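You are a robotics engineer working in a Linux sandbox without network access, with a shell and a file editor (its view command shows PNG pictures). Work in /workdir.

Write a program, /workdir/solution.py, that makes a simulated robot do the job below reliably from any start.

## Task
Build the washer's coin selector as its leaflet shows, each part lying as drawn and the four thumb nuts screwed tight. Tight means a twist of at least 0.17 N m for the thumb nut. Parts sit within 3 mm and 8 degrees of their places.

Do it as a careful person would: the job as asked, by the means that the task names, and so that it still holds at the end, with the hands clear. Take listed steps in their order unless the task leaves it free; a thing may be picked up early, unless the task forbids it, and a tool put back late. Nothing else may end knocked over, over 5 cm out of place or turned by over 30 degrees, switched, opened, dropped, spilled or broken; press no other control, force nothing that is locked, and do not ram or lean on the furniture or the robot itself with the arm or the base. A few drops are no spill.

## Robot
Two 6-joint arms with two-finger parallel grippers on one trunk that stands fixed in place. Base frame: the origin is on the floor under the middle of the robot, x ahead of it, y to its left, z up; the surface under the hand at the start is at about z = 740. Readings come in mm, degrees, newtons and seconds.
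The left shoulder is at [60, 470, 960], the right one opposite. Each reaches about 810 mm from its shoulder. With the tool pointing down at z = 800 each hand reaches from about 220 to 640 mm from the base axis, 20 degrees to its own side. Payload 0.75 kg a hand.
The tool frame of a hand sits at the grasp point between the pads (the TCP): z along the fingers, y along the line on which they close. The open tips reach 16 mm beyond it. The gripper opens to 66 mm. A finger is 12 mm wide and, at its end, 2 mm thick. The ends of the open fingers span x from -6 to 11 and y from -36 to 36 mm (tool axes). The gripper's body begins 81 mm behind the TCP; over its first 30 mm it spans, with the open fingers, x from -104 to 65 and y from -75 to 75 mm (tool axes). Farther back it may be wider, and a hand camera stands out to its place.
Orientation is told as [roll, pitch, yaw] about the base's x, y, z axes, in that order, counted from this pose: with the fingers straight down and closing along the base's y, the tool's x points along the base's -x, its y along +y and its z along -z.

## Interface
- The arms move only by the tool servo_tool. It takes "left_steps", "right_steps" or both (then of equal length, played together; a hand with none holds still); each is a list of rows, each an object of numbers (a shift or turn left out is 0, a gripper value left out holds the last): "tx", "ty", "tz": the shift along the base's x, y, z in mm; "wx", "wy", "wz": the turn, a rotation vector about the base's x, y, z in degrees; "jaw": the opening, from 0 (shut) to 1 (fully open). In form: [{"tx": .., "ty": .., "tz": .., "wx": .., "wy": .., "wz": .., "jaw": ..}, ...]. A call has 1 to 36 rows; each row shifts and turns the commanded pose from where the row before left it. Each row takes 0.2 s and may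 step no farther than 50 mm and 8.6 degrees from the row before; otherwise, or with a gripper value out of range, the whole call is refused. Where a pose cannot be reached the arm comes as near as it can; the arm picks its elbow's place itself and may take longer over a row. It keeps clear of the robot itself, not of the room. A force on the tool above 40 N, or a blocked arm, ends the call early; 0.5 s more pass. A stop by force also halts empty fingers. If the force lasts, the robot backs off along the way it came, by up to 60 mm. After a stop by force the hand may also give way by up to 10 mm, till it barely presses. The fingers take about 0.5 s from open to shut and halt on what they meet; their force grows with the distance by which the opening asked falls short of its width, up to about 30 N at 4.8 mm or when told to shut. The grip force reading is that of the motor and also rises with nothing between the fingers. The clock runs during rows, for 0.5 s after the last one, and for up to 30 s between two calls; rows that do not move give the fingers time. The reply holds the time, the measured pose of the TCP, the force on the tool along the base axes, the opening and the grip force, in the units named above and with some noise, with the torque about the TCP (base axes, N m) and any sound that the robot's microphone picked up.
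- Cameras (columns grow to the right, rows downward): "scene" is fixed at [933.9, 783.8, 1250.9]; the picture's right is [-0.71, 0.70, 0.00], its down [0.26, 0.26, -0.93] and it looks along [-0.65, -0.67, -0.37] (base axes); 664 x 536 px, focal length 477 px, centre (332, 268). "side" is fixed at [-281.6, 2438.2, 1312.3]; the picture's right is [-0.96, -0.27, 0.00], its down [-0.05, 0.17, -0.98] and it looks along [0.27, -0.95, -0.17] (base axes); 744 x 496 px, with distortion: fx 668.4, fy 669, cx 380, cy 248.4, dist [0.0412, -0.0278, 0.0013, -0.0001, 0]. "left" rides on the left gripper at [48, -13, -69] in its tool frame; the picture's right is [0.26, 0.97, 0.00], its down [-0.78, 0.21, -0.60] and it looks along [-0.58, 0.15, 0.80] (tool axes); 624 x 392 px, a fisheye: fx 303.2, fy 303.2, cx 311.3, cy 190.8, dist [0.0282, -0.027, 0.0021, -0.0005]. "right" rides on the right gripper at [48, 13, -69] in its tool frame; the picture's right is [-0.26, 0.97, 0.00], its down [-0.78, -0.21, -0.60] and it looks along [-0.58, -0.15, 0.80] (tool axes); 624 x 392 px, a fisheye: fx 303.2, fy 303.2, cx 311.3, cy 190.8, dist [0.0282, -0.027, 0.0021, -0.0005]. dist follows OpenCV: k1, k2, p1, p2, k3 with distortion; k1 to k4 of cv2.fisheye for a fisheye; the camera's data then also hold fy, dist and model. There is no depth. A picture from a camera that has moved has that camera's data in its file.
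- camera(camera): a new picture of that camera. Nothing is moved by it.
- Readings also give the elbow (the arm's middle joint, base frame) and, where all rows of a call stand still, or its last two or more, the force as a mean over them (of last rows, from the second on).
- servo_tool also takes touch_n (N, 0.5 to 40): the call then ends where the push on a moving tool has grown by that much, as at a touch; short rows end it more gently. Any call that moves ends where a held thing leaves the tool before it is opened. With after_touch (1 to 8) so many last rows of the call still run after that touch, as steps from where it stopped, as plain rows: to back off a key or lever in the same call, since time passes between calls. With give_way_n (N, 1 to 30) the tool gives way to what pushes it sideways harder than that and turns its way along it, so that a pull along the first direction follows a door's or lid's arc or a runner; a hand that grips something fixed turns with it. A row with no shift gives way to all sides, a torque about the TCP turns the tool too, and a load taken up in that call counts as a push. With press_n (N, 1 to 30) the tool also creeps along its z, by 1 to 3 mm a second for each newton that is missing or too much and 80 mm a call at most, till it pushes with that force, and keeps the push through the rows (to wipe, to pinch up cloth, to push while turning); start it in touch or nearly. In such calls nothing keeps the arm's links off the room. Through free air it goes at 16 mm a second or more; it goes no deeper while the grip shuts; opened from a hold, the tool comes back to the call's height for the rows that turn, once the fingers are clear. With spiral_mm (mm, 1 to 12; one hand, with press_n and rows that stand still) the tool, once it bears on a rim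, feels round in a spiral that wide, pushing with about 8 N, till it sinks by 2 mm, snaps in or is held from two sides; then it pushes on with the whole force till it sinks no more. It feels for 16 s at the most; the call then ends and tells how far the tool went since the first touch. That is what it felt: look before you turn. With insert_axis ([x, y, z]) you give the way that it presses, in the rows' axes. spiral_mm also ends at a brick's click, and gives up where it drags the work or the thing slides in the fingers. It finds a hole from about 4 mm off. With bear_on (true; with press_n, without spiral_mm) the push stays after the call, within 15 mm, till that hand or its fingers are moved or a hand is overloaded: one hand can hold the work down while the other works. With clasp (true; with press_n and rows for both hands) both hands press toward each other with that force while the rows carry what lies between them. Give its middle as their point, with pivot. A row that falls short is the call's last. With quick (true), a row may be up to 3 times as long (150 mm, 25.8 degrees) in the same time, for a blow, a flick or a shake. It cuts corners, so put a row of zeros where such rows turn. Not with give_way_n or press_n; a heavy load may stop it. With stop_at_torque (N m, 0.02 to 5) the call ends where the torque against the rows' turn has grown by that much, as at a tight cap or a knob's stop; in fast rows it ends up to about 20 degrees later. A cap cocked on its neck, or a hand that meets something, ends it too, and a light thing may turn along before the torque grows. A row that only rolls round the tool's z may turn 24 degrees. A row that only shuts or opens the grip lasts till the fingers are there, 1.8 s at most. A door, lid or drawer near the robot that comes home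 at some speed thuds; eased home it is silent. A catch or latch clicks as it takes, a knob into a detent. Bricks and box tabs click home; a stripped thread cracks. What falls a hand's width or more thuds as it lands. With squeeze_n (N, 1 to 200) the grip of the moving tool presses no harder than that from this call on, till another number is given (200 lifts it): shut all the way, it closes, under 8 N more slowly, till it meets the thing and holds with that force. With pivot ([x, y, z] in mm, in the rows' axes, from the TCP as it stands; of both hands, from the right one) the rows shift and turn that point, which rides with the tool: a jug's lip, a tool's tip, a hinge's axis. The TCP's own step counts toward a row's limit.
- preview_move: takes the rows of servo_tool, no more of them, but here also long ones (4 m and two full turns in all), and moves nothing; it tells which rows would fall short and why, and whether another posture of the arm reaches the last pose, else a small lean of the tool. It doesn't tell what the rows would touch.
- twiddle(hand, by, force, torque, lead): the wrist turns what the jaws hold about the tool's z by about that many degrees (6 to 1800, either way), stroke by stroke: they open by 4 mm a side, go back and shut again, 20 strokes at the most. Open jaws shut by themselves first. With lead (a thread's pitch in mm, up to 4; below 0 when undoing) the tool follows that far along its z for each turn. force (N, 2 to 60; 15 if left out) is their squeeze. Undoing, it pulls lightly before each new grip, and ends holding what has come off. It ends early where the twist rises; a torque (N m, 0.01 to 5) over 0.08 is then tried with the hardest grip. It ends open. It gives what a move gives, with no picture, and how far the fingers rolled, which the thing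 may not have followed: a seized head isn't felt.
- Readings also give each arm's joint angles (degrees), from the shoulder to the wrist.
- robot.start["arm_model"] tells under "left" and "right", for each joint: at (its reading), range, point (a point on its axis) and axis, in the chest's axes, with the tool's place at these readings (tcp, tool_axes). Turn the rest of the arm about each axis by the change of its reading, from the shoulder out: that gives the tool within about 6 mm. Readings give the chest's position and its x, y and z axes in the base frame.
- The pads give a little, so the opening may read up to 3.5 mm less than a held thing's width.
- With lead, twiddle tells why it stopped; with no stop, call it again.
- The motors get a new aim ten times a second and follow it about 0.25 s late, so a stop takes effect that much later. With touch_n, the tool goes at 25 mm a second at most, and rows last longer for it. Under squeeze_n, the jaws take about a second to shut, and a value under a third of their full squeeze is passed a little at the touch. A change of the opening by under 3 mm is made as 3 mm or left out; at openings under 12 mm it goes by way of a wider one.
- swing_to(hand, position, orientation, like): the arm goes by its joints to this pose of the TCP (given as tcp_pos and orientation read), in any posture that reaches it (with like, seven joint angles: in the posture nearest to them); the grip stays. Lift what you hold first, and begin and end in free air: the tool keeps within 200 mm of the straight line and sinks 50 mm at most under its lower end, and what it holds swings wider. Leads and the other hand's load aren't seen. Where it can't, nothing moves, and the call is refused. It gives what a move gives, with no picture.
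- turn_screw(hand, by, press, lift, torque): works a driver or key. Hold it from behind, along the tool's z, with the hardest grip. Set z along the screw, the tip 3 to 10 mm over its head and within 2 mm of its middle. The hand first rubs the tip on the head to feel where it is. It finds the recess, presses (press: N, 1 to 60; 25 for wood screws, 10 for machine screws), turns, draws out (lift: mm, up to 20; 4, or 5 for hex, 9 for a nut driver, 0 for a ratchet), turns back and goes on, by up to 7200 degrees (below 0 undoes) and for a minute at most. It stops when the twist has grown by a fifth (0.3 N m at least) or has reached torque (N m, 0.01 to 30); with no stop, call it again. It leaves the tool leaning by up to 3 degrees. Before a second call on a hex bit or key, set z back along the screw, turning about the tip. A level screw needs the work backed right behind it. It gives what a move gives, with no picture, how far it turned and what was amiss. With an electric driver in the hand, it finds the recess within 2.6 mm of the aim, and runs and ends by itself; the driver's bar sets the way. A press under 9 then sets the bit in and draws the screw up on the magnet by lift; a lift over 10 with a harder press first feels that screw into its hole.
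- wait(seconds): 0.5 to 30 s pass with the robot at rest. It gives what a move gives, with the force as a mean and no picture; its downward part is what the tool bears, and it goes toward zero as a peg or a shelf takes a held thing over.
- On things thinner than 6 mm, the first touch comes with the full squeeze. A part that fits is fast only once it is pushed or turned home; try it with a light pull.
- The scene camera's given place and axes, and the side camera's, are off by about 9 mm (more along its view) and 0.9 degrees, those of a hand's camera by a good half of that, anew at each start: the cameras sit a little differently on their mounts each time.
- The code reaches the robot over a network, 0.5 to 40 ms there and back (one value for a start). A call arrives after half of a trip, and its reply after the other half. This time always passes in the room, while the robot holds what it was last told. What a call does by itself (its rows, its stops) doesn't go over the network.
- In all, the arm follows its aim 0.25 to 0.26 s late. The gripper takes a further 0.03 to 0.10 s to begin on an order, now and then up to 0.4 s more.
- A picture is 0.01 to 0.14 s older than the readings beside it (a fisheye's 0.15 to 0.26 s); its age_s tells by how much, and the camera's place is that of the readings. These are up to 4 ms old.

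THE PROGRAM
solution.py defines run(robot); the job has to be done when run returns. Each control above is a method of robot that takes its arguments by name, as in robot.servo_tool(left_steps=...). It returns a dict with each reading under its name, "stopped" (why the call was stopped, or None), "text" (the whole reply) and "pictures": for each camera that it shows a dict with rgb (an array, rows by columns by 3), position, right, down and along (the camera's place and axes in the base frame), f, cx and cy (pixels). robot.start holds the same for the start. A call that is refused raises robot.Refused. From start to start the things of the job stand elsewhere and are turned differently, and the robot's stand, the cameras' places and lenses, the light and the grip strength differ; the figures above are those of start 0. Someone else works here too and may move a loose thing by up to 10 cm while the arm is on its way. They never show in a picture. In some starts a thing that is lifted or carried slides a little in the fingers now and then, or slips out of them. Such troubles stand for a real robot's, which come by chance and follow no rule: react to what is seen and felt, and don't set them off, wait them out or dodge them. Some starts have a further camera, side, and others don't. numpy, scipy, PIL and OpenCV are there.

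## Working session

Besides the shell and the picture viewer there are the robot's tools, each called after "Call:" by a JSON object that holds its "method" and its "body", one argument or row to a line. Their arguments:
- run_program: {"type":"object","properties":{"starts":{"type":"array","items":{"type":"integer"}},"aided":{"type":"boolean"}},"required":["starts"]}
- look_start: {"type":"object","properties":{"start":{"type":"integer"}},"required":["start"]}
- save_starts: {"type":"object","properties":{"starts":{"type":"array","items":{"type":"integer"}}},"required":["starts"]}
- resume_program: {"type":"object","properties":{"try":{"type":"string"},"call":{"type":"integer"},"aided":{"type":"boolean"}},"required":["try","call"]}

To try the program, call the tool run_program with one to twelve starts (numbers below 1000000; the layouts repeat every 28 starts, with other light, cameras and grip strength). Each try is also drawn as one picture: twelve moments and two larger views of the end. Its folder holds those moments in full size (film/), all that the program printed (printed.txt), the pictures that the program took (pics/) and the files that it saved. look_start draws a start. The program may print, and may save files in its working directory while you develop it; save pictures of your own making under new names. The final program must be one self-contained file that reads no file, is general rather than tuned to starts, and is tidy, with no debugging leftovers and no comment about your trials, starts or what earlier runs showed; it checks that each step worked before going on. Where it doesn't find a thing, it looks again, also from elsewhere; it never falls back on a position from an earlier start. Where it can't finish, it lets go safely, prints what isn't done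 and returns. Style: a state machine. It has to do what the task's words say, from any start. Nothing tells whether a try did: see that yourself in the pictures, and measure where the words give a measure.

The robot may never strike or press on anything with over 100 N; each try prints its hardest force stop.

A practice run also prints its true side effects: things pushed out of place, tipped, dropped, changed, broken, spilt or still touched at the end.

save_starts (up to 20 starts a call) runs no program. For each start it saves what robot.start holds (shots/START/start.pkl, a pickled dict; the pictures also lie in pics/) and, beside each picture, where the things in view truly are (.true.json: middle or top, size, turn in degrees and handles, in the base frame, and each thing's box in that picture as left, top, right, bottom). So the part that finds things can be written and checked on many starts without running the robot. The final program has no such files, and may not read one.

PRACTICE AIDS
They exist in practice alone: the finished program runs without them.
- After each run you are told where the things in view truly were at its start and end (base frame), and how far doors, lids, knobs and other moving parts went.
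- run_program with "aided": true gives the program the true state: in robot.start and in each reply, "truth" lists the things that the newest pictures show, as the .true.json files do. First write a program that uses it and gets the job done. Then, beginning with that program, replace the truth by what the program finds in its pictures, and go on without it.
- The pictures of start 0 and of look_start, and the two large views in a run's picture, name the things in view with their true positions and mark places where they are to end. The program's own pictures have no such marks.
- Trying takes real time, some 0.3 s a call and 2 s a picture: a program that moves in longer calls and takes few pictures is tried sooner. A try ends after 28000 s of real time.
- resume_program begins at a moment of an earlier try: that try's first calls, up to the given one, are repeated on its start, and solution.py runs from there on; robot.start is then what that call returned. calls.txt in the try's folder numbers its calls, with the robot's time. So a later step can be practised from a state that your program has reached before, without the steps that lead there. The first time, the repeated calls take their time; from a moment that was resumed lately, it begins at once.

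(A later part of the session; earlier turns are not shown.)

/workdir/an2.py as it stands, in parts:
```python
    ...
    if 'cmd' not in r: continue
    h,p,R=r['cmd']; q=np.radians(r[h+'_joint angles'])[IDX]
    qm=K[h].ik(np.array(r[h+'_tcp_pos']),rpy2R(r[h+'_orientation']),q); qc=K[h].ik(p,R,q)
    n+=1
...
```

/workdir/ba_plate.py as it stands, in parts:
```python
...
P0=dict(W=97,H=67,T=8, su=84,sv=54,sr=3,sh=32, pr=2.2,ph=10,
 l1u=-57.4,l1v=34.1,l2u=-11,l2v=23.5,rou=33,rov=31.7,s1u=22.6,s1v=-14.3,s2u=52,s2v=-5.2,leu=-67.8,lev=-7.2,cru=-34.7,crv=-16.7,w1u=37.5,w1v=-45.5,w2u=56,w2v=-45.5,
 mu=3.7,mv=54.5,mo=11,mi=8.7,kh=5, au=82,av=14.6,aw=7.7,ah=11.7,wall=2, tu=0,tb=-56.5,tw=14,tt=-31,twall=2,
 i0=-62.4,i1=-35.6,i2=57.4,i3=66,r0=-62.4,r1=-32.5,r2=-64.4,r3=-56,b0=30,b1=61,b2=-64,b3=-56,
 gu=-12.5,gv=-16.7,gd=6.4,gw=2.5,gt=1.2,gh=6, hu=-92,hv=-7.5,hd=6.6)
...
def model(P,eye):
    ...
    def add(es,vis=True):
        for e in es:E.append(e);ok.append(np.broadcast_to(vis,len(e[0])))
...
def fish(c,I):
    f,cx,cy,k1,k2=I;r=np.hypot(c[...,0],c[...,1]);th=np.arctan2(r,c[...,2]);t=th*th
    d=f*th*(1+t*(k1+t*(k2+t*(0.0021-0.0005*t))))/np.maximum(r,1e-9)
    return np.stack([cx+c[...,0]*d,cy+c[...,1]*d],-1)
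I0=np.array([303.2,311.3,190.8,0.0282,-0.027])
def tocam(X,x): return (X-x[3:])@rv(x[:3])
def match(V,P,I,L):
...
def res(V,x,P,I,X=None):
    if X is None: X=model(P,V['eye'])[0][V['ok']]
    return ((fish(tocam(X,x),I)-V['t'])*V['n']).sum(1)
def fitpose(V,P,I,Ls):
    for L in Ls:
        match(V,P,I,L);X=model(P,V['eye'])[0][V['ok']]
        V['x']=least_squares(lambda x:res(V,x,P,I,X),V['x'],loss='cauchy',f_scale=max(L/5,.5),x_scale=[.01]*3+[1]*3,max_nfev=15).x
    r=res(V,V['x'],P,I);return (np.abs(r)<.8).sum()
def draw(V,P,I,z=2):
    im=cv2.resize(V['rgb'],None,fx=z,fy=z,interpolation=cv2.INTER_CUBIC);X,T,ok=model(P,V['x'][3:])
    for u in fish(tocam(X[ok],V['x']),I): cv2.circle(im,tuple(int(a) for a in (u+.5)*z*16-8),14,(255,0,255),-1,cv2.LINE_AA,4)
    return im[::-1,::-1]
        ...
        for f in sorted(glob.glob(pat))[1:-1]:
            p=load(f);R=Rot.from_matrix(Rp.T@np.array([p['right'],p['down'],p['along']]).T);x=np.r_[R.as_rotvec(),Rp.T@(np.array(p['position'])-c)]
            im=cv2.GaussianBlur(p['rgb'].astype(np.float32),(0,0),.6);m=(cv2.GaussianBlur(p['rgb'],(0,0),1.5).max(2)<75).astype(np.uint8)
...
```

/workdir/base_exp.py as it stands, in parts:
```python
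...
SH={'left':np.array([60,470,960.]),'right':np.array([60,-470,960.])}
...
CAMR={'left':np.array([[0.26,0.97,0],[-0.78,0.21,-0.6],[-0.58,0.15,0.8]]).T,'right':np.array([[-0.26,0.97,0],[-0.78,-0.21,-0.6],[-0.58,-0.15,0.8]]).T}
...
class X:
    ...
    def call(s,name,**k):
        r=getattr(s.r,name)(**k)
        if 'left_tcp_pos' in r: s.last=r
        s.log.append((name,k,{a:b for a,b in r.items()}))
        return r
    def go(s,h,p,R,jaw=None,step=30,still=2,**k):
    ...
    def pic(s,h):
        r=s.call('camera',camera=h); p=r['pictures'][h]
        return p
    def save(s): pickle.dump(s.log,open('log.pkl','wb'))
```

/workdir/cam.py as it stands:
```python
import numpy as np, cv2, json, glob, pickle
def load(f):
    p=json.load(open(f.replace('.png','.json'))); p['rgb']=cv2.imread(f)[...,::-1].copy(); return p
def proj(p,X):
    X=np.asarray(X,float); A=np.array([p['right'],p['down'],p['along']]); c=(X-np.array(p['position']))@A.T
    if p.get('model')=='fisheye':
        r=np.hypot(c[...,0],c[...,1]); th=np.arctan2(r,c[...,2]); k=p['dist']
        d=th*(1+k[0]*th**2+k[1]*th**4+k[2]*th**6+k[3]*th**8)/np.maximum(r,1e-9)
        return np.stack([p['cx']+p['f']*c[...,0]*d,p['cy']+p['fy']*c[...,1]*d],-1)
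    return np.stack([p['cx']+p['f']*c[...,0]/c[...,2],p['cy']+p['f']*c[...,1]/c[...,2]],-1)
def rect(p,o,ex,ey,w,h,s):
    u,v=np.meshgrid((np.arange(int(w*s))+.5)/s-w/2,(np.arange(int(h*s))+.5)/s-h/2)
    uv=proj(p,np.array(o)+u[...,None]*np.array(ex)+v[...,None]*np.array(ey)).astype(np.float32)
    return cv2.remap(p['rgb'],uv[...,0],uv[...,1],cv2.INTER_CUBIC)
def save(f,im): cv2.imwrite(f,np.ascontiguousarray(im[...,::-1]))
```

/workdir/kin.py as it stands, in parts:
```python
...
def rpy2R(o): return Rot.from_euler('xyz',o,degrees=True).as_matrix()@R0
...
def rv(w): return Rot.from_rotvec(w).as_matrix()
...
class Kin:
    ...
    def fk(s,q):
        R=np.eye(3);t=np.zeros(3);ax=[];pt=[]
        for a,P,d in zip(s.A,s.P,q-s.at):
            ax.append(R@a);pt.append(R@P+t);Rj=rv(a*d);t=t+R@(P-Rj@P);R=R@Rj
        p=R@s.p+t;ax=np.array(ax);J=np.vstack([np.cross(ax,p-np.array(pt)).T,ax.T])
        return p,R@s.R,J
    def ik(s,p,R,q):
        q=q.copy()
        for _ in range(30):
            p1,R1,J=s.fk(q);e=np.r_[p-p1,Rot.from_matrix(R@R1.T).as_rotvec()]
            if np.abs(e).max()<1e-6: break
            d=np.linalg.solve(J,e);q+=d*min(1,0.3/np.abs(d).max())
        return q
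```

View /workdir/pics/m1.png

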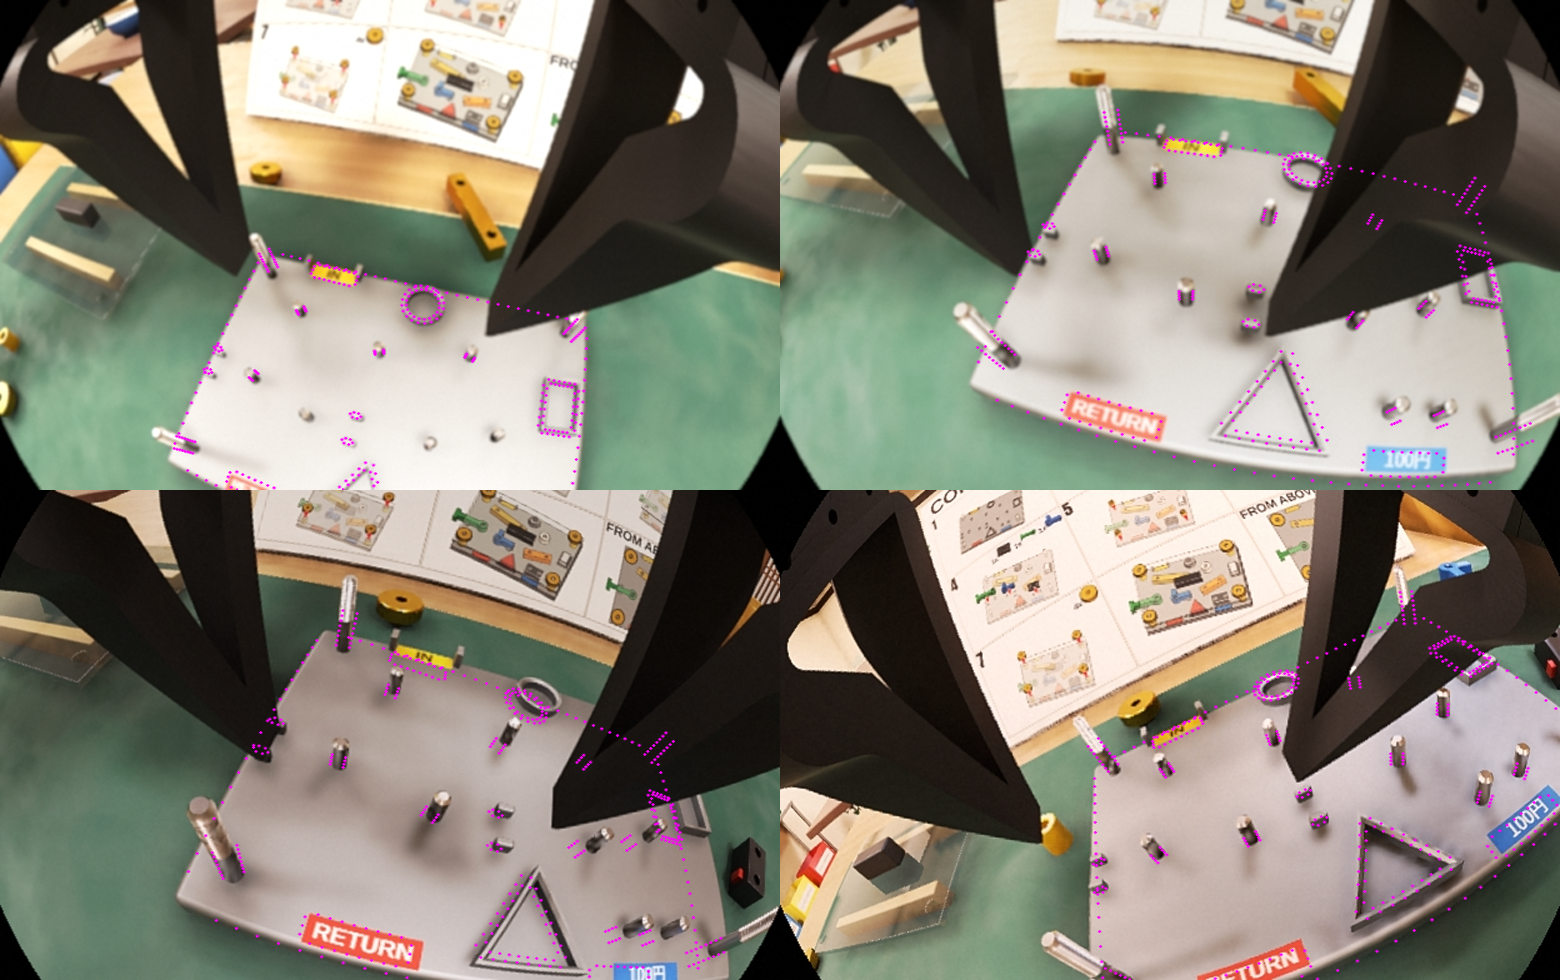

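```bash
cd /workdir; cat > ba2.py <<'E'
from ba_plate import *
def fmask(rgb):
    b=cv2.GaussianBlur(rgb,(0,0),1.5).astype(int);m=((b.max(2)<85)&(b[...,1]-b[...,0]<6)).astype(np.uint8)
    return cv2.dilate(cv2.morphologyEx(m,cv2.MORPH_OPEN,np.ones((11,11))),np.ones((11,11)))>0
def ba(Vs,P,Is,L,freeI,fixed=('W',)):
    keys=[k for k in P if k not in fixed];gs=list(Is)
    for V in Vs: match(V,P,Is[V['grp']],L)
    def un(z):
        Q=dict(P);Q.update(zip(keys,z));o=len(keys);J={g:Is[g]+np.r_[z[o+3*i:o+3*i+3],0,0] for i,g in enumerate(gs)};return Q,J
    z=np.r_[[P[k] for k in keys],np.zeros(3*len(gs))];nz=len(z)
    for it in range(2):
        Q,J=un(z);H=np.zeros((nz,nz));b=np.zeros(nz);keep=[]
        for V in Vs:
            X=model(Q,V['eye'])[0][V['ok']];I=J[V['grp']];r=res(V,V['x'],Q,I,X);w=1/(1+(r/max(L/6,.5))**2)
            A=np.zeros((len(r),nz))
            for i in range(nz):
                if i>=len(keys) and not freeI: continue
                z2=z.copy();z2[i]+=.01;Q2,J2=un(z2);A[:,i]=(res(V,V['x'],Q2,J2[V['grp']],X if i>=len(keys) else None)-r)/.01
            B=np.array([(res(V,V['x']+1e-4*e,Q,I,X)-r)/1e-4 for e in np.eye(6)]).T
            C=np.linalg.inv(B.T@(B*w[:,None]));D=A.T@(B*w[:,None])
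            H+=A.T@(A*w[:,None])-D@C@D.T;gb=B.T@(w*r);b+=A.T@(w*r)-D@C@gb;keep.append((C,D,gb))
        dz=-np.linalg.solve(H+np.eye(nz)*.3,b);z+=dz
        for V,(C,D,gb) in zip(Vs,keep): V['x']=V['x']-C@(gb+D.T@dz)
    Q,J=un(z);r=np.concatenate([res(V,V['x'],Q,J[V['grp']]) for V in Vs]);print('L',L,len(r),'med',np.median(np.abs(r)),'inl',(np.abs(r)<.8).mean(),flush=True)
    return Q,J
if __name__=='__main__':
    Vs=pickle.load(open('Vs.pkl','rb'));Is={V['grp']:I0.copy() for V in Vs};P=dict(P0);rng=np.random.default_rng(0)
    for V in Vs: V['mask']=fmask(V['rgb'])
    for V in Vs[:11]: fitpose(V,P,I0,(10,6,4))
    for L in (8,6): P,Is=ba([Vs[i] for i in (0,2,3,4,5,6,8,9,10)],P,Is,L,False)
    for V in Vs[11:]:
        best=(0,0)
        for k in range(8):
            V['x']=V['x0']+np.r_[0,0,0,[-6,10,-4]+rng.normal(size=3)*[6,6,3]]
            s=fitpose(V,P,I0,(24,16,10,6,4,3))
            if s>best[0]:best=(s,V['x'])
        V['x']=best[1];V['s']=best[0]/V['ok'].sum()
    Vs=[V for i,V in enumerate(Vs) if i not in(1,7,12,18,23,29)]
    for L,fr in ((6,0),(4,1),(3,1)): P,Is=ba(Vs,P,Is,L,fr)
    print({k:round(float(v),2) for k,v in P.items()});print(Is)
    pickle.dump((Vs,P,Is),open('Vs2.pkl','wb'))
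    save('pics/m1.png',np.vstack([np.hstack([draw(Vs[i],P,Is[Vs[i]['grp']],1.25) for i in r]) for r in((0,2),(11,20))]))
E
time python3 ba2.py
```

```text
L 8 2671 med 0.5999257652513555 inl 0.603144889554474
L 6 2692 med 0.5252075462064782 inl 0.6456166419019317
L 6 7254 med 0.467899371383221 inl 0.6861042183622829
L 4 7207 med 0.3891783181104664 inl 0.7324823088663799
L 3 7152 med 0.34860992689651404 inl 0.7616051454138703
{'W': 97.0, 'H': 66.91, 'T': 10.02, 'su': 84.34, 'sv': 53.83, 'sr': 2.97, 'sh': 32.0, 'pr': 2.41, 'ph': 10.0, 'l1u': -57.19, 'l1v': 34.42, 'l2u': -9.82, 'l2v': 22.83, 'rou': 34.75, 'rov': 30.65, 's1u': 24.08, 's1v': -16.72, 's2u': 53.23, 's2v': -7.33, 'leu': -67.04, 'lev': -8.04, 'cru': -33.61, 'crv': -18.17, 'w1u': 37.62, 'w1v': -46.56, 'w2u': 55.99, 'w2v': -46.66, 'mu': 5.94, 'mv': 54.17, 'mo': 10.64, 'mi': 8.83, 'kh': 3.87, 'au': 83.0, 'av': 11.93, 'aw': 8.4, 'ah': 12.53, 'wall': 0.01, 'tu': 0.08, 'tb': -59.98, 'tw': 14.5, 'tt': -32.03, 'twall': 0.17, 'i0': -61.9, 'i1': -34.77, 'i2': 59.33, 'i3': 67.78, 'r0': -61.05, 'r1': -30.84, 'r2': -65.44, 'r3': -57.63, 'b0': 30.71, 'b1': 61.21, 'b2': -65.73, 'b3': -57.73, 'gu': -11.68, 'gv': -18.19, 'gd': 6.39, 'gw': 2.86, 'gt': 0.85, 'gh': 4.14, 'hu': -91.98, 'hv': -8.11, 'hd': 6.41}
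{'runs/008_start4/pics/*_left.png': array([302.31, 310.97, 191.79,   0.03,  -0.03]), 'runs/008_start6/pics/*_left.png': array([302.95, 312.03, 190.62,   0.03,  -0.03]), 'runs/008_start6/pics/*_right.png': array([301.94, 312.17, 188.35,   0.03,  -0.03])}
real	0m37.929s
user	0m55.730s
sys	0m0.291s
```

View /workdir/pics/m1.png

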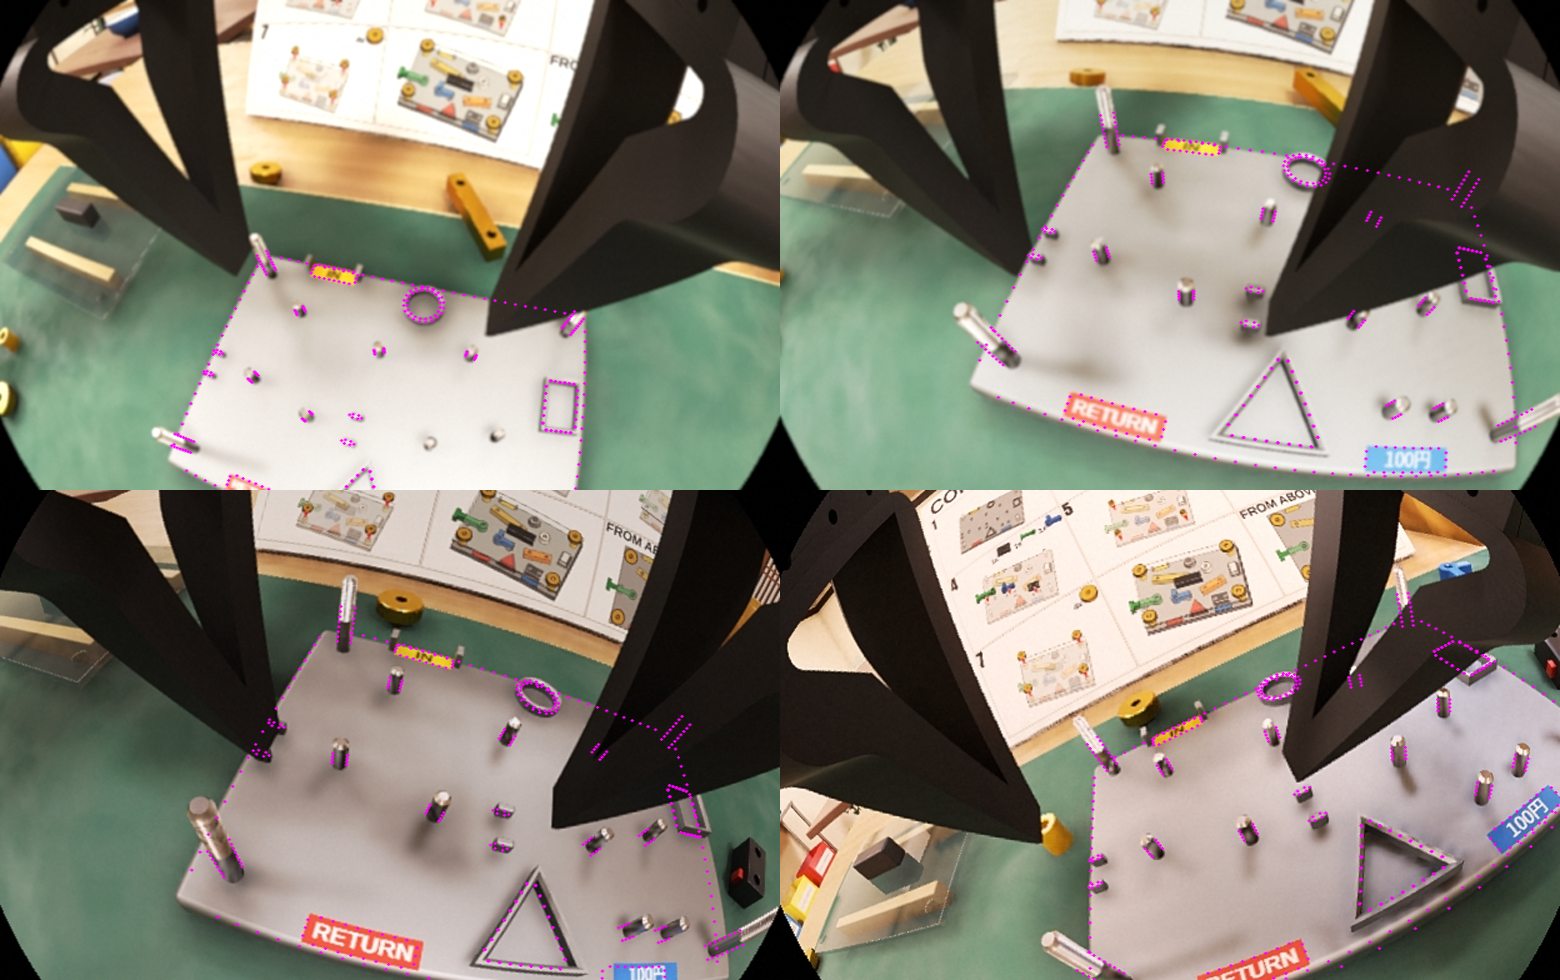

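```bash
cd /workdir; python3 - <<'E'
from ba_plate import *
Vs,P,Is=pickle.load(open('Vs2.pkl','rb'))
def side(V,c,w=36,h=44,s=9):
    x=V['x'];c=np.array(c,float)/.985;d=c-x[3:];ex=np.cross(d,[0,0,1]);ex/=np.linalg.norm(ex)
    u,v=np.meshgrid((np.arange(w*s)+.5)/s-w/2,h-8-(np.arange(h*s)+.5)/s)
    uv=fish(tocam(c+(u[...,None]*ex+v[...,None]*[0,0,1])/.985,x),Is[V['grp']]).astype(np.float32)
    im=cv2.remap(V['rgb'],uv[...,0],uv[...,1],cv2.INTER_CUBIC)
    for z in range(0,40,5): cv2.line(im,(0,(h-8-z)*s),(40,(h-8-z)*s),(255,0,255));cv2.putText(im,str(z),(2,(h-8-z)*s-2),0,.4,(255,0,255))
    for a in range(-10,11,5): cv2.line(im,(int((w/2+a)*s),h*s-12),(int((w/2+a)*s),h*s),(255,0,255))
    return im
def best(c,n,ang=(35,70)):
    out=[]
    for V in Vs:
        x=V['x'];d=np.array(c)-x[3:];a=np.degrees(np.arctan2(np.hypot(*d[:2]),-d[2]))
        uv=fish(tocam(np.array([c,np.add(c,[0,0,30 if abs(c[0])>82.5 else 12])],float),x),I0).astype(int)
        if ang[0]<a<ang[1] and (uv>8).all() and (uv<[615,383]).all() and not V['mask'][uv[:,1],uv[:,0]].any(): out.append((np.linalg.norm(d)/np.sin(np.radians(a)),V))
    return [V for _,V in sorted(out,key=lambda t:t[0])[:n]]
T=[]
for c,n in(([-83,53,0],2),([-83,-53,0],1),([34,30,0],2),([-66,-8,0],1),([-92,-1.7,0],1),([6,53,0],1),([82,12,0],1),([-60,63,0],1)):
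    T+=[side(V,c) for V in best(c,n)]
save('pics/m1.png',np.vstack([np.hstack(T[:5]),np.hstack(T[5:10])]))
E
```

```text
(no output)
```

View /workdir/pics/m1.png

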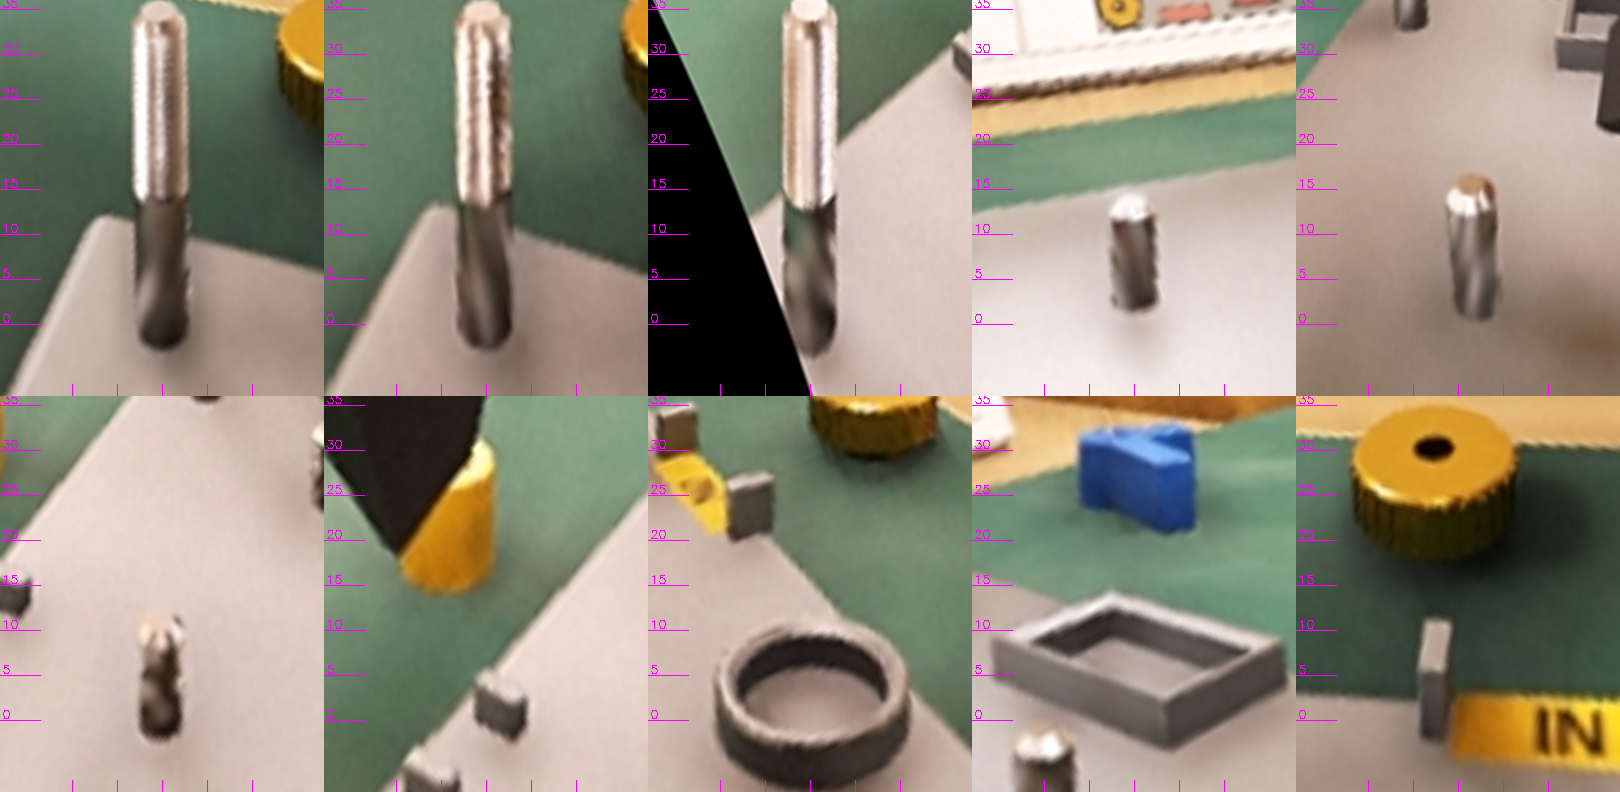

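```bash
cd /workdir
cat > an3.py <<'E'
from ba_plate import *
import json
Vs,P,Is=pickle.load(open('Vs2.pkl','rb'))
def T4(R,t): T=np.eye(4);T[:3,:3]=R;T[:3,3]=t;return T
def camT(p): return T4(Rot.from_matrix(np.array([p['right'],p['down'],p['along']]).T).as_matrix(),p['position'])
def ex(x): return T4(rv(np.radians(x[:3])),x[3:])
for g in Is:
    h='left' if 'left' in g else 'right'; n=4 if 'start4' in g else 6
    st=pickle.load(open(f'shots/{n}/start.pkl','rb'));K=Kin(st,h)
    M=np.linalg.inv(T4(rpy2R(st[h+'_orientation']),st[h+'_tcp_pos']))@camT(st['pictures'][h]); 
    D=[]
    for V in Vs:
        if V['grp']!=g: continue
        fitpose(V,P,I0,(4,3,3));r=res(V,V['x'],P,I0)
        if (np.abs(r)<.8).mean()<.65: print('skip',V['f']);continue
        T=camT(json.load(open(V['f'].replace('png','json'))))@np.linalg.inv(M);q=K.ik(T[:3,3],T[:3,:3],np.radians([45,50,50,0,60,45 if h=='left' else 45]))
        D.append((q,T4(rv(V['x'][:3]),V['x'][3:]*.985)))
    for mode in range(3):
        def f(z,full=False):
            Pl=T4(rv([0,0,np.radians(z[0]-90)]),z[1:4]+[490+50*(n==6),100*(n==4),759]);out=[]
            for q,C in D:
                p,R,J=K.fk(q); tq=J[2]/500
                p,R,_=K.fk(q+np.radians(z[10:16])*(mode>0)+np.radians(z[16:22])*tq*(mode>1))
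                E=np.linalg.inv(Pl@C@np.linalg.inv(M))@T4(R,p)@ex(z[4:10]);out.append(np.r_[Rot.from_matrix(E[:3,:3]).as_rotvec(degrees=True),E[:3,3]])
            if full: return np.array(out)
            return np.r_[(np.array(out)/[.15,.15,.15,.3,.3,.3]).ravel(),z[:4]/[1,30,30,3],z[4:10]/[3,3,3,6,6,6],z[10:]/2]
        z=least_squares(f,np.zeros(22)).x;r=f(z,True)
        print(h,n,mode,len(D),'rms',np.sqrt((r**2).mean(0)),'plate',z[:4],'mount',z[4:10],'\n     off',z[10:16],'sag',z[16:])
print(M)
E
python3 an3.py
```

```text
left 4 0 9 rms [0.37 0.94 0.39 0.87 0.59 0.31] plate [ 0.17 -4.95  3.24  0.98] mount [-1.04 -0.42  0.62  0.48 -7.97  3.78] 
     off [0. 0. 0. 0. 0. 0.] sag [0. 0. 0. 0. 0. 0.]
left 4 1 9 rms [0.12 0.34 0.25 0.71 0.52 0.33] plate [ 0.07 -3.81  3.87  0.27] mount [-0.43 -0.16  0.06  0.39 -8.07  2.95] 
     off [ 0.28 -0.13  0.54 -1.2  -0.81 -0.03] sag [0. 0. 0. 0. 0. 0.]
left 4 2 9 rms [0.14 0.33 0.25 0.68 0.52 0.31] plate [ 0.07 -3.01  3.19 -1.43] mount [-0.4  -0.17  0.06  0.43 -8.05  1.1 ] 
     off [ 0.28  1.1   0.11 -1.22 -0.97 -0.03] sag [ 0.    0.59 -0.09 -0.03  1.34 -0.  ]
left 6 0 9 rms [1.8  2.05 0.81 1.44 1.7  2.03] plate [ 1.31 -6.34 -7.88 -0.27] mount [ 0.74  2.2   0.28 -1.44  5.27 16.54] 
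     off [0. 0. 0. 0. 0. 0.] sag [0. 0. 0. 0. 0. 0.]
left 6 1 9 rms [1.34 1.41 0.74 1.14 1.02 2.19] plate [  0.06 -15.34  -0.99  -6.51] mount [ 0.49  0.88  2.06 -2.79  4.73 17.27] 
     off [-0.37 -1.3   3.08  1.91  0.25 -0.92] sag [0. 0. 0. 0. 0. 0.]
left 6 2 9 rms [1.19 1.37 0.72 0.9  0.87 2.03] plate [  0.11 -12.85  -5.8  -16.53] mount [ 0.25  0.83  1.99 -2.53  4.93 31.47] 
     off [-0.26  5.08 -3.97  1.98 -0.2  -0.89] sag [ 0.    5.1  -9.46 -0.73 -4.6   0.01]
right 6 0 9 rms [0.45 0.62 0.19 1.15 1.15 0.51] plate [ 1.6  -3.26 -3.56  3.16] mount [ 0.19 -0.15 -4.73 -0.52 -1.96  1.76] 
     off [0. 0. 0. 0. 0. 0.] sag [0. 0. 0. 0. 0. 0.]
right 6 1 9 rms [0.22 0.18 0.16 0.15 0.43 0.29] plate [-0.03  0.82 -2.53  2.31] mount [-0.18 -0.02 -1.1  -1.21 -1.4   3.56] 
     off [ 0.26  0.38 -0.67 -2.19 -0.14 -0.49] sag [0. 0. 0. 0. 0. 0.]
right 6 2 9 rms [0.22 0.18 0.16 0.15 0.42 0.27] plate [-0.04  0.68 -2.44  2.95] mount [-0.17 -0.03 -1.09 -1.21 -1.4   2.54] 
     off [ 0.28  0.07 -0.2  -2.19  0.   -0.49] sag [ 0.   -0.36  0.99 -0.04  0.12  0.  ]
[[ -0.26  -0.78  -0.58  47.23]
 [  0.97  -0.21  -0.15  13.12]
 [  0.    -0.6    0.8  -69.24]
 [  0.     0.     0.     1.  ]]
```

```bash
cd /workdir
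cat base_exp.py kin.py > solution.py; cat >> solution.py <<'E'
def run(robot):
    x=X(robot); seen=set()
    for h,sg in (('left',1),('right',-1)):
        x.call('swing_to',hand=h,position=[300,sg*400,950],orientation=[0,0,0])
    for h,sg in (('left',1),('right',-1)):
        x.go(h,[560,sg*130+50,930],[0,-50,0])
        for j in (1,.66,.33,0):
            x.call('servo_tool',**{h+'_steps':[{'jaw':j},{},{},{},{}]}); x.pic(h); x.log[-1][2]['tag']=('finger',h,x.last[h+'_grip_width'])
        x.go(h,[400,sg*250,900],[0,0,0],jaw=1)
        for t in robot.start['truth']:
            c=np.array(t['centre'])
            if (c[1]>0)!=(sg>0) or t['name'] in seen or (t['name'] in('cover spacer','thumb nut') and c[1]<200): continue
            seen.add(t['name']); r=c-SH[h]; az=np.degrees(np.arctan2(r[1],r[0])); x.go(h,[c[0],c[1],880],[0,0,az])
            cover=t['name']=='selector cover'
            for yaw,pitch in ((-100,15),(0,0),(0,-30),(100,-10)):
                R=rpy2R([0,pitch,az+yaw]); p=c+[0,0,(70 if cover else 34)]
                al=R@CAMR[h][:,2]; p[:2]-=0.5*(al[:2]/-al[2])*(p[2]-c[2]) 
                x.go(h,p,R,still=3); x.pic(h); x.log[-1][2]['tag']=(t['name'],h,t)
            x.go(h,[c[0],c[1],880],[0,0,az])
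        x.go(h,[300,sg*400,950],[0,0,0])
    x.log.insert(0,('start',{},robot.start)); x.save()
import builtins
def print(*a):
    if 'out of reach' in str(a): builtins.print(*a[:3])
E
```

```text
(no output)
```

Call:
{"method": "run_program", "body": {
  "starts": [25],
  "aided": true
}}

```text
start 25: the program ran to its end; ended at 196 s after 144 calls; force stops 0; side effects: none; picture: runs/010_start25/film.png
truly, at the start (base frame, mm): long coin ramp middle [364.0, 49.0, 758.0], turned 149.0 degrees; short coin ramp middle [317.0, -324.0, 758.0], turned -152.0 degrees; parting wedge middle [518.0, -268.0, 758.0], turned 160.0 degrees; brake magnet middle [428.0, -128.0, 758.0], turned 8.0 degrees; gauge roller middle [399.0, -378.0, 758.0], turned 65.0 degrees; bounce anvil middle [578.0, -322.0, 758.0], turned -43.0 degrees; coin cradle middle [445.0, 138.0, 758.0], turned -50.0 degrees; return lever middle [387.0, -302.0, 758.0], turned 69.0 degrees; counting switch middle [346.0, -44.0, 758.0], turned 4.0 degrees; selector cover middle [540.0, 275.0, 776.0], turned -90.0 degrees; cover spacer middle [300.0, -43.0, 759.0], turned 11.0 degrees; cover spacer middle [599.0, 12.0, 759.0], turned 78.0 degrees; cover spacer middle [300.0, 273.0, 759.0], turned 95.0 degrees; cover spacer middle [424.0, 411.0, 759.0], turned 134.0 degrees; thumb nut middle [324.0, 217.0, 757.0], turned -82.0 degrees; thumb nut middle [611.0, 96.0, 757.0], turned -34.0 degrees
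truly, at the end (base frame, mm): long coin ramp middle [364.0, 49.0, 758.0], turned 149.0 degrees; short coin ramp middle [317.0, -324.0, 758.0], turned -152.0 degrees; parting wedge middle [518.0, -268.0, 758.0], turned 160.0 degrees; brake magnet middle [428.0, -128.0, 758.0], turned 8.0 degrees; gauge roller middle [399.0, -378.0, 758.0], turned 65.0 degrees; bounce anvil middle [578.0, -322.0, 758.0], turned -43.0 degrees; coin cradle middle [445.0, 138.0, 758.0], turned -50.0 degrees; return lever middle [387.0, -302.0, 758.0], turned 69.0 degrees; counting switch middle [346.0, -44.0, 758.0], turned 4.0 degrees; selector cover middle [540.0, 275.0, 776.0], turned -90.0 degrees; cover spacer middle [300.0, -43.0, 759.0], turned 11.0 degrees; cover spacer middle [599.0, 12.0, 759.0], turned 78.0 degrees; cover spacer middle [300.0, 273.0, 759.0], turned 95.0 degrees; cover spacer middle [424.0, 411.0, 759.0], turned 134.0 degrees; thumb nut middle [324.0, 217.0, 757.0], turned -82.0 degrees; thumb nut middle [611.0, 96.0, 757.0], turned -34.0 degrees
go left [300. 273. 880.]
go left [324. 217. 880.]
go left [327.62 223.07 791.  ]
go left [312.9  223.23 791.  ]
go left [292.13 238.78 791.  ]
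go left [324. 217. 880.]
go left [300. 400. 950.]
go right [ 317. -324.  880.]
go right [ 518. -268.  880.]
go right [ 519.13 -261.02  792.  ]
go right [ 505.44 -270.06  792.  ]
go right [ 518. -268.  880.]
go right [ 428. -128.  880.]
go right [ 426.79 -121.04  792.  ]
go right [ 416.8  -134.06  792.  ]
go right [ 428. -128.  880.]
go right [ 399. -378.  880.]
go right [ 401.16 -371.27  792.  ]
go right [ 386.27 -378.15  792.  ]
go right [ 403.12 -395.48  792.  ]
go right [ 399. -378.  880.]
go right [ 578. -322.  880.]
go right [ 580.07 -315.24  792.  ]
go right [ 565.27 -322.32  792.  ]
go right [ 578. -322.  880.]
go right [ 387. -302.  880.]
go right [ 387.72 -294.97  792.  ]
go right [ 374.58 -304.8   792.  ]
go right [ 394.66 -318.24  792.  ]
go right [ 387. -302.  880.]
go right [346. -44. 880.]
go right [343.23 -37.5  792.  ]
go right [336.48 -52.46 792.  ]
go right [319.52 -72.09 792.  ]
go right [346. -44. 880.]
go right [ 300. -400.  950.]
```

```bash
cd /workdir; python3 - <<'E'
from cam import *
log=pickle.load(open(sorted(glob.glob('runs/*_start25/log.pkl'))[-1],'rb'));T={}
for n,k,r in log:
    if 'tag' in r and r['tag'][0] not in('finger','selector cover'):
        p=r['pictures'][r['tag'][1]];c=np.array(r['tag'][2]['centre']);d=c-p['position'];d/=np.linalg.norm(d);ex=np.cross(d,[0,0,1]);ex/=np.linalg.norm(ex)
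        w=70 if 'long' in r['tag'][0] or 'lever' in r['tag'][0] or 'short' in r['tag'][0] else 50
        T.setdefault(r['tag'][0],[]).append(rect(p,c,ex,np.cross(d,ex),w,w,210.5/w)[:210,:210])
L=[np.hstack(v) for v in T.values()];L+=[L[0]*0]*(12-len(L))
save('pics/m1.png',np.hstack([np.vstack(L[:6]),np.vstack(L[6:])]));print(list(T))
E
```

```text
['long coin ramp', 'coin cradle', 'cover spacer', 'thumb nut', 'short coin ramp', 'parting wedge', 'brake magnet', 'gauge roller', 'bounce anvil', 'return lever', 'counting switch']
```

View /workdir/pics/m1.png

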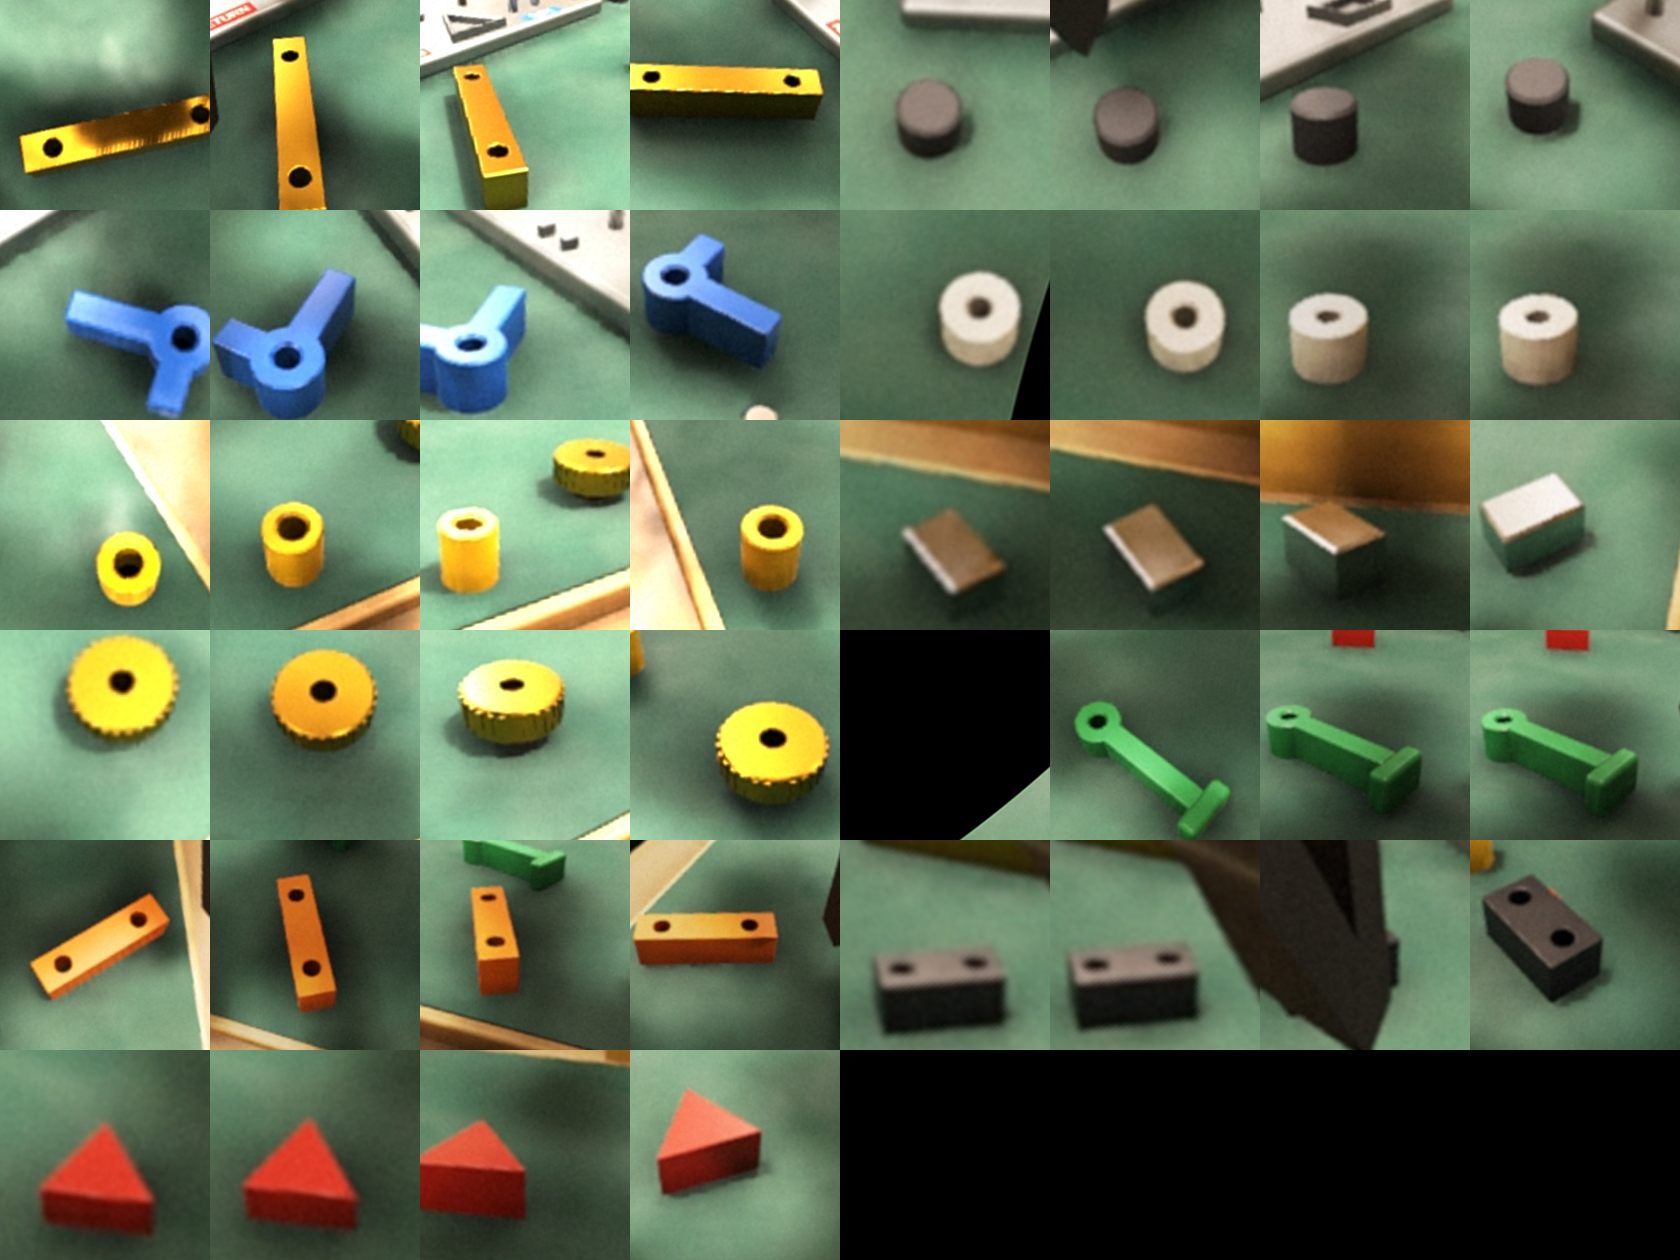

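```bash
cd /workdir; cp pics/m1.png pics/parts.png; python3 - <<'E'
from cam import *
log=pickle.load(open('runs/010_start25/log.pkl','rb'));T=[];n=0
for nme,k,r in log:
    for l in r.get('text','').split('\n'):
        if 'out of reach' in l and n<40:
            n+=1
            if n%4==1: print(l[:5],l[l.find('(row'):], r[l.split()[0]+'_joint angles'])
    if 'tag' in r and r['tag'][0] in('finger','selector cover'):
        T.append(r['pictures'][r['tag'][1]]['rgb'][::-1,::-1]); print(r['tag'][:2],r['tag'][2] if r['tag'][0]=='finger' else '')
save('pics/m1.png',np.vstack([np.hstack([T[i] for i in r]) for r in((0,2,3),(8,10,11),(4,5,7))]))
E
```

```text
('finger', 'left') 65.9
('finger', 'left') 44.0
('finger', 'left') 22.0
('finger', 'left') 0.0
('selector cover', 'left') 
('selector cover', 'left') 
('selector cover', 'left') 
('selector cover', 'left') 
left  (row 11: joint 4 at its end (1 is at the shoulder); short by 4.0 mm and 5.0 degrees) [42.3, 5.1, 0.0, 126.2, 175.4, -49.4, -154.8]
left  (row 4: the arm can't take that pose from this posture; short by 6.0 mm and 6.0 degrees) [45.6, 12.1, 0.0, 142.0, 159.6, -2.5, -157.9]
('finger', 'right') 65.9
('finger', 'right') 44.0
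('finger', 'right') 22.0
('finger', 'right') 0.0
right (row 5: joint 4 at its end (1 is at the shoulder); short by 25.0 mm and 4.0 degrees) [24.2, 16.4, 0.0, 105.8, -175.3, -57.1, 164.4]
right (row 3: joint 4 at its end (1 is at the shoulder); short by 10.0 mm and 3.0 degrees) [30.0, 33.9, 0.0, 78.8, -175.3, -66.9, 160.4]
right (row 5: joint 4 at its end (1 is at the shoulder); short by 9.0 mm and 3.0 degrees) [29.0, 19.3, 0.0, 101.0, -175.3, -59.5, 166.4]
right (row 3: joint 4, 6 at its end (1 is at the shoulder); short by 12.0 mm and 5.0 degrees) [14.5, 4.5, 0.0, 130.7, -175.4, -33.9, 175.1]
right (row 10: joint 4 at its end (1 is at the shoulder); short by 3.0 mm and 5.0 degrees) [14.1, 45.0, 0.0, 62.8, -175.4, -73.7, 149.2]
right (row 1: joint 4, 6 at its end (1 is at the shoulder); short by 4.0 mm and 6.0 degrees) [29.0, 10.9, 0.0, 146.7, -173.7, 7.5, 173.5]
right (row 1: joint 4, 6 at its end (1 is at the shoulder); short by 11.0 mm and 1.0 degrees) [31.0, 9.9, 0.0, 122.3, -175.4, -37.7, 175.4]
```

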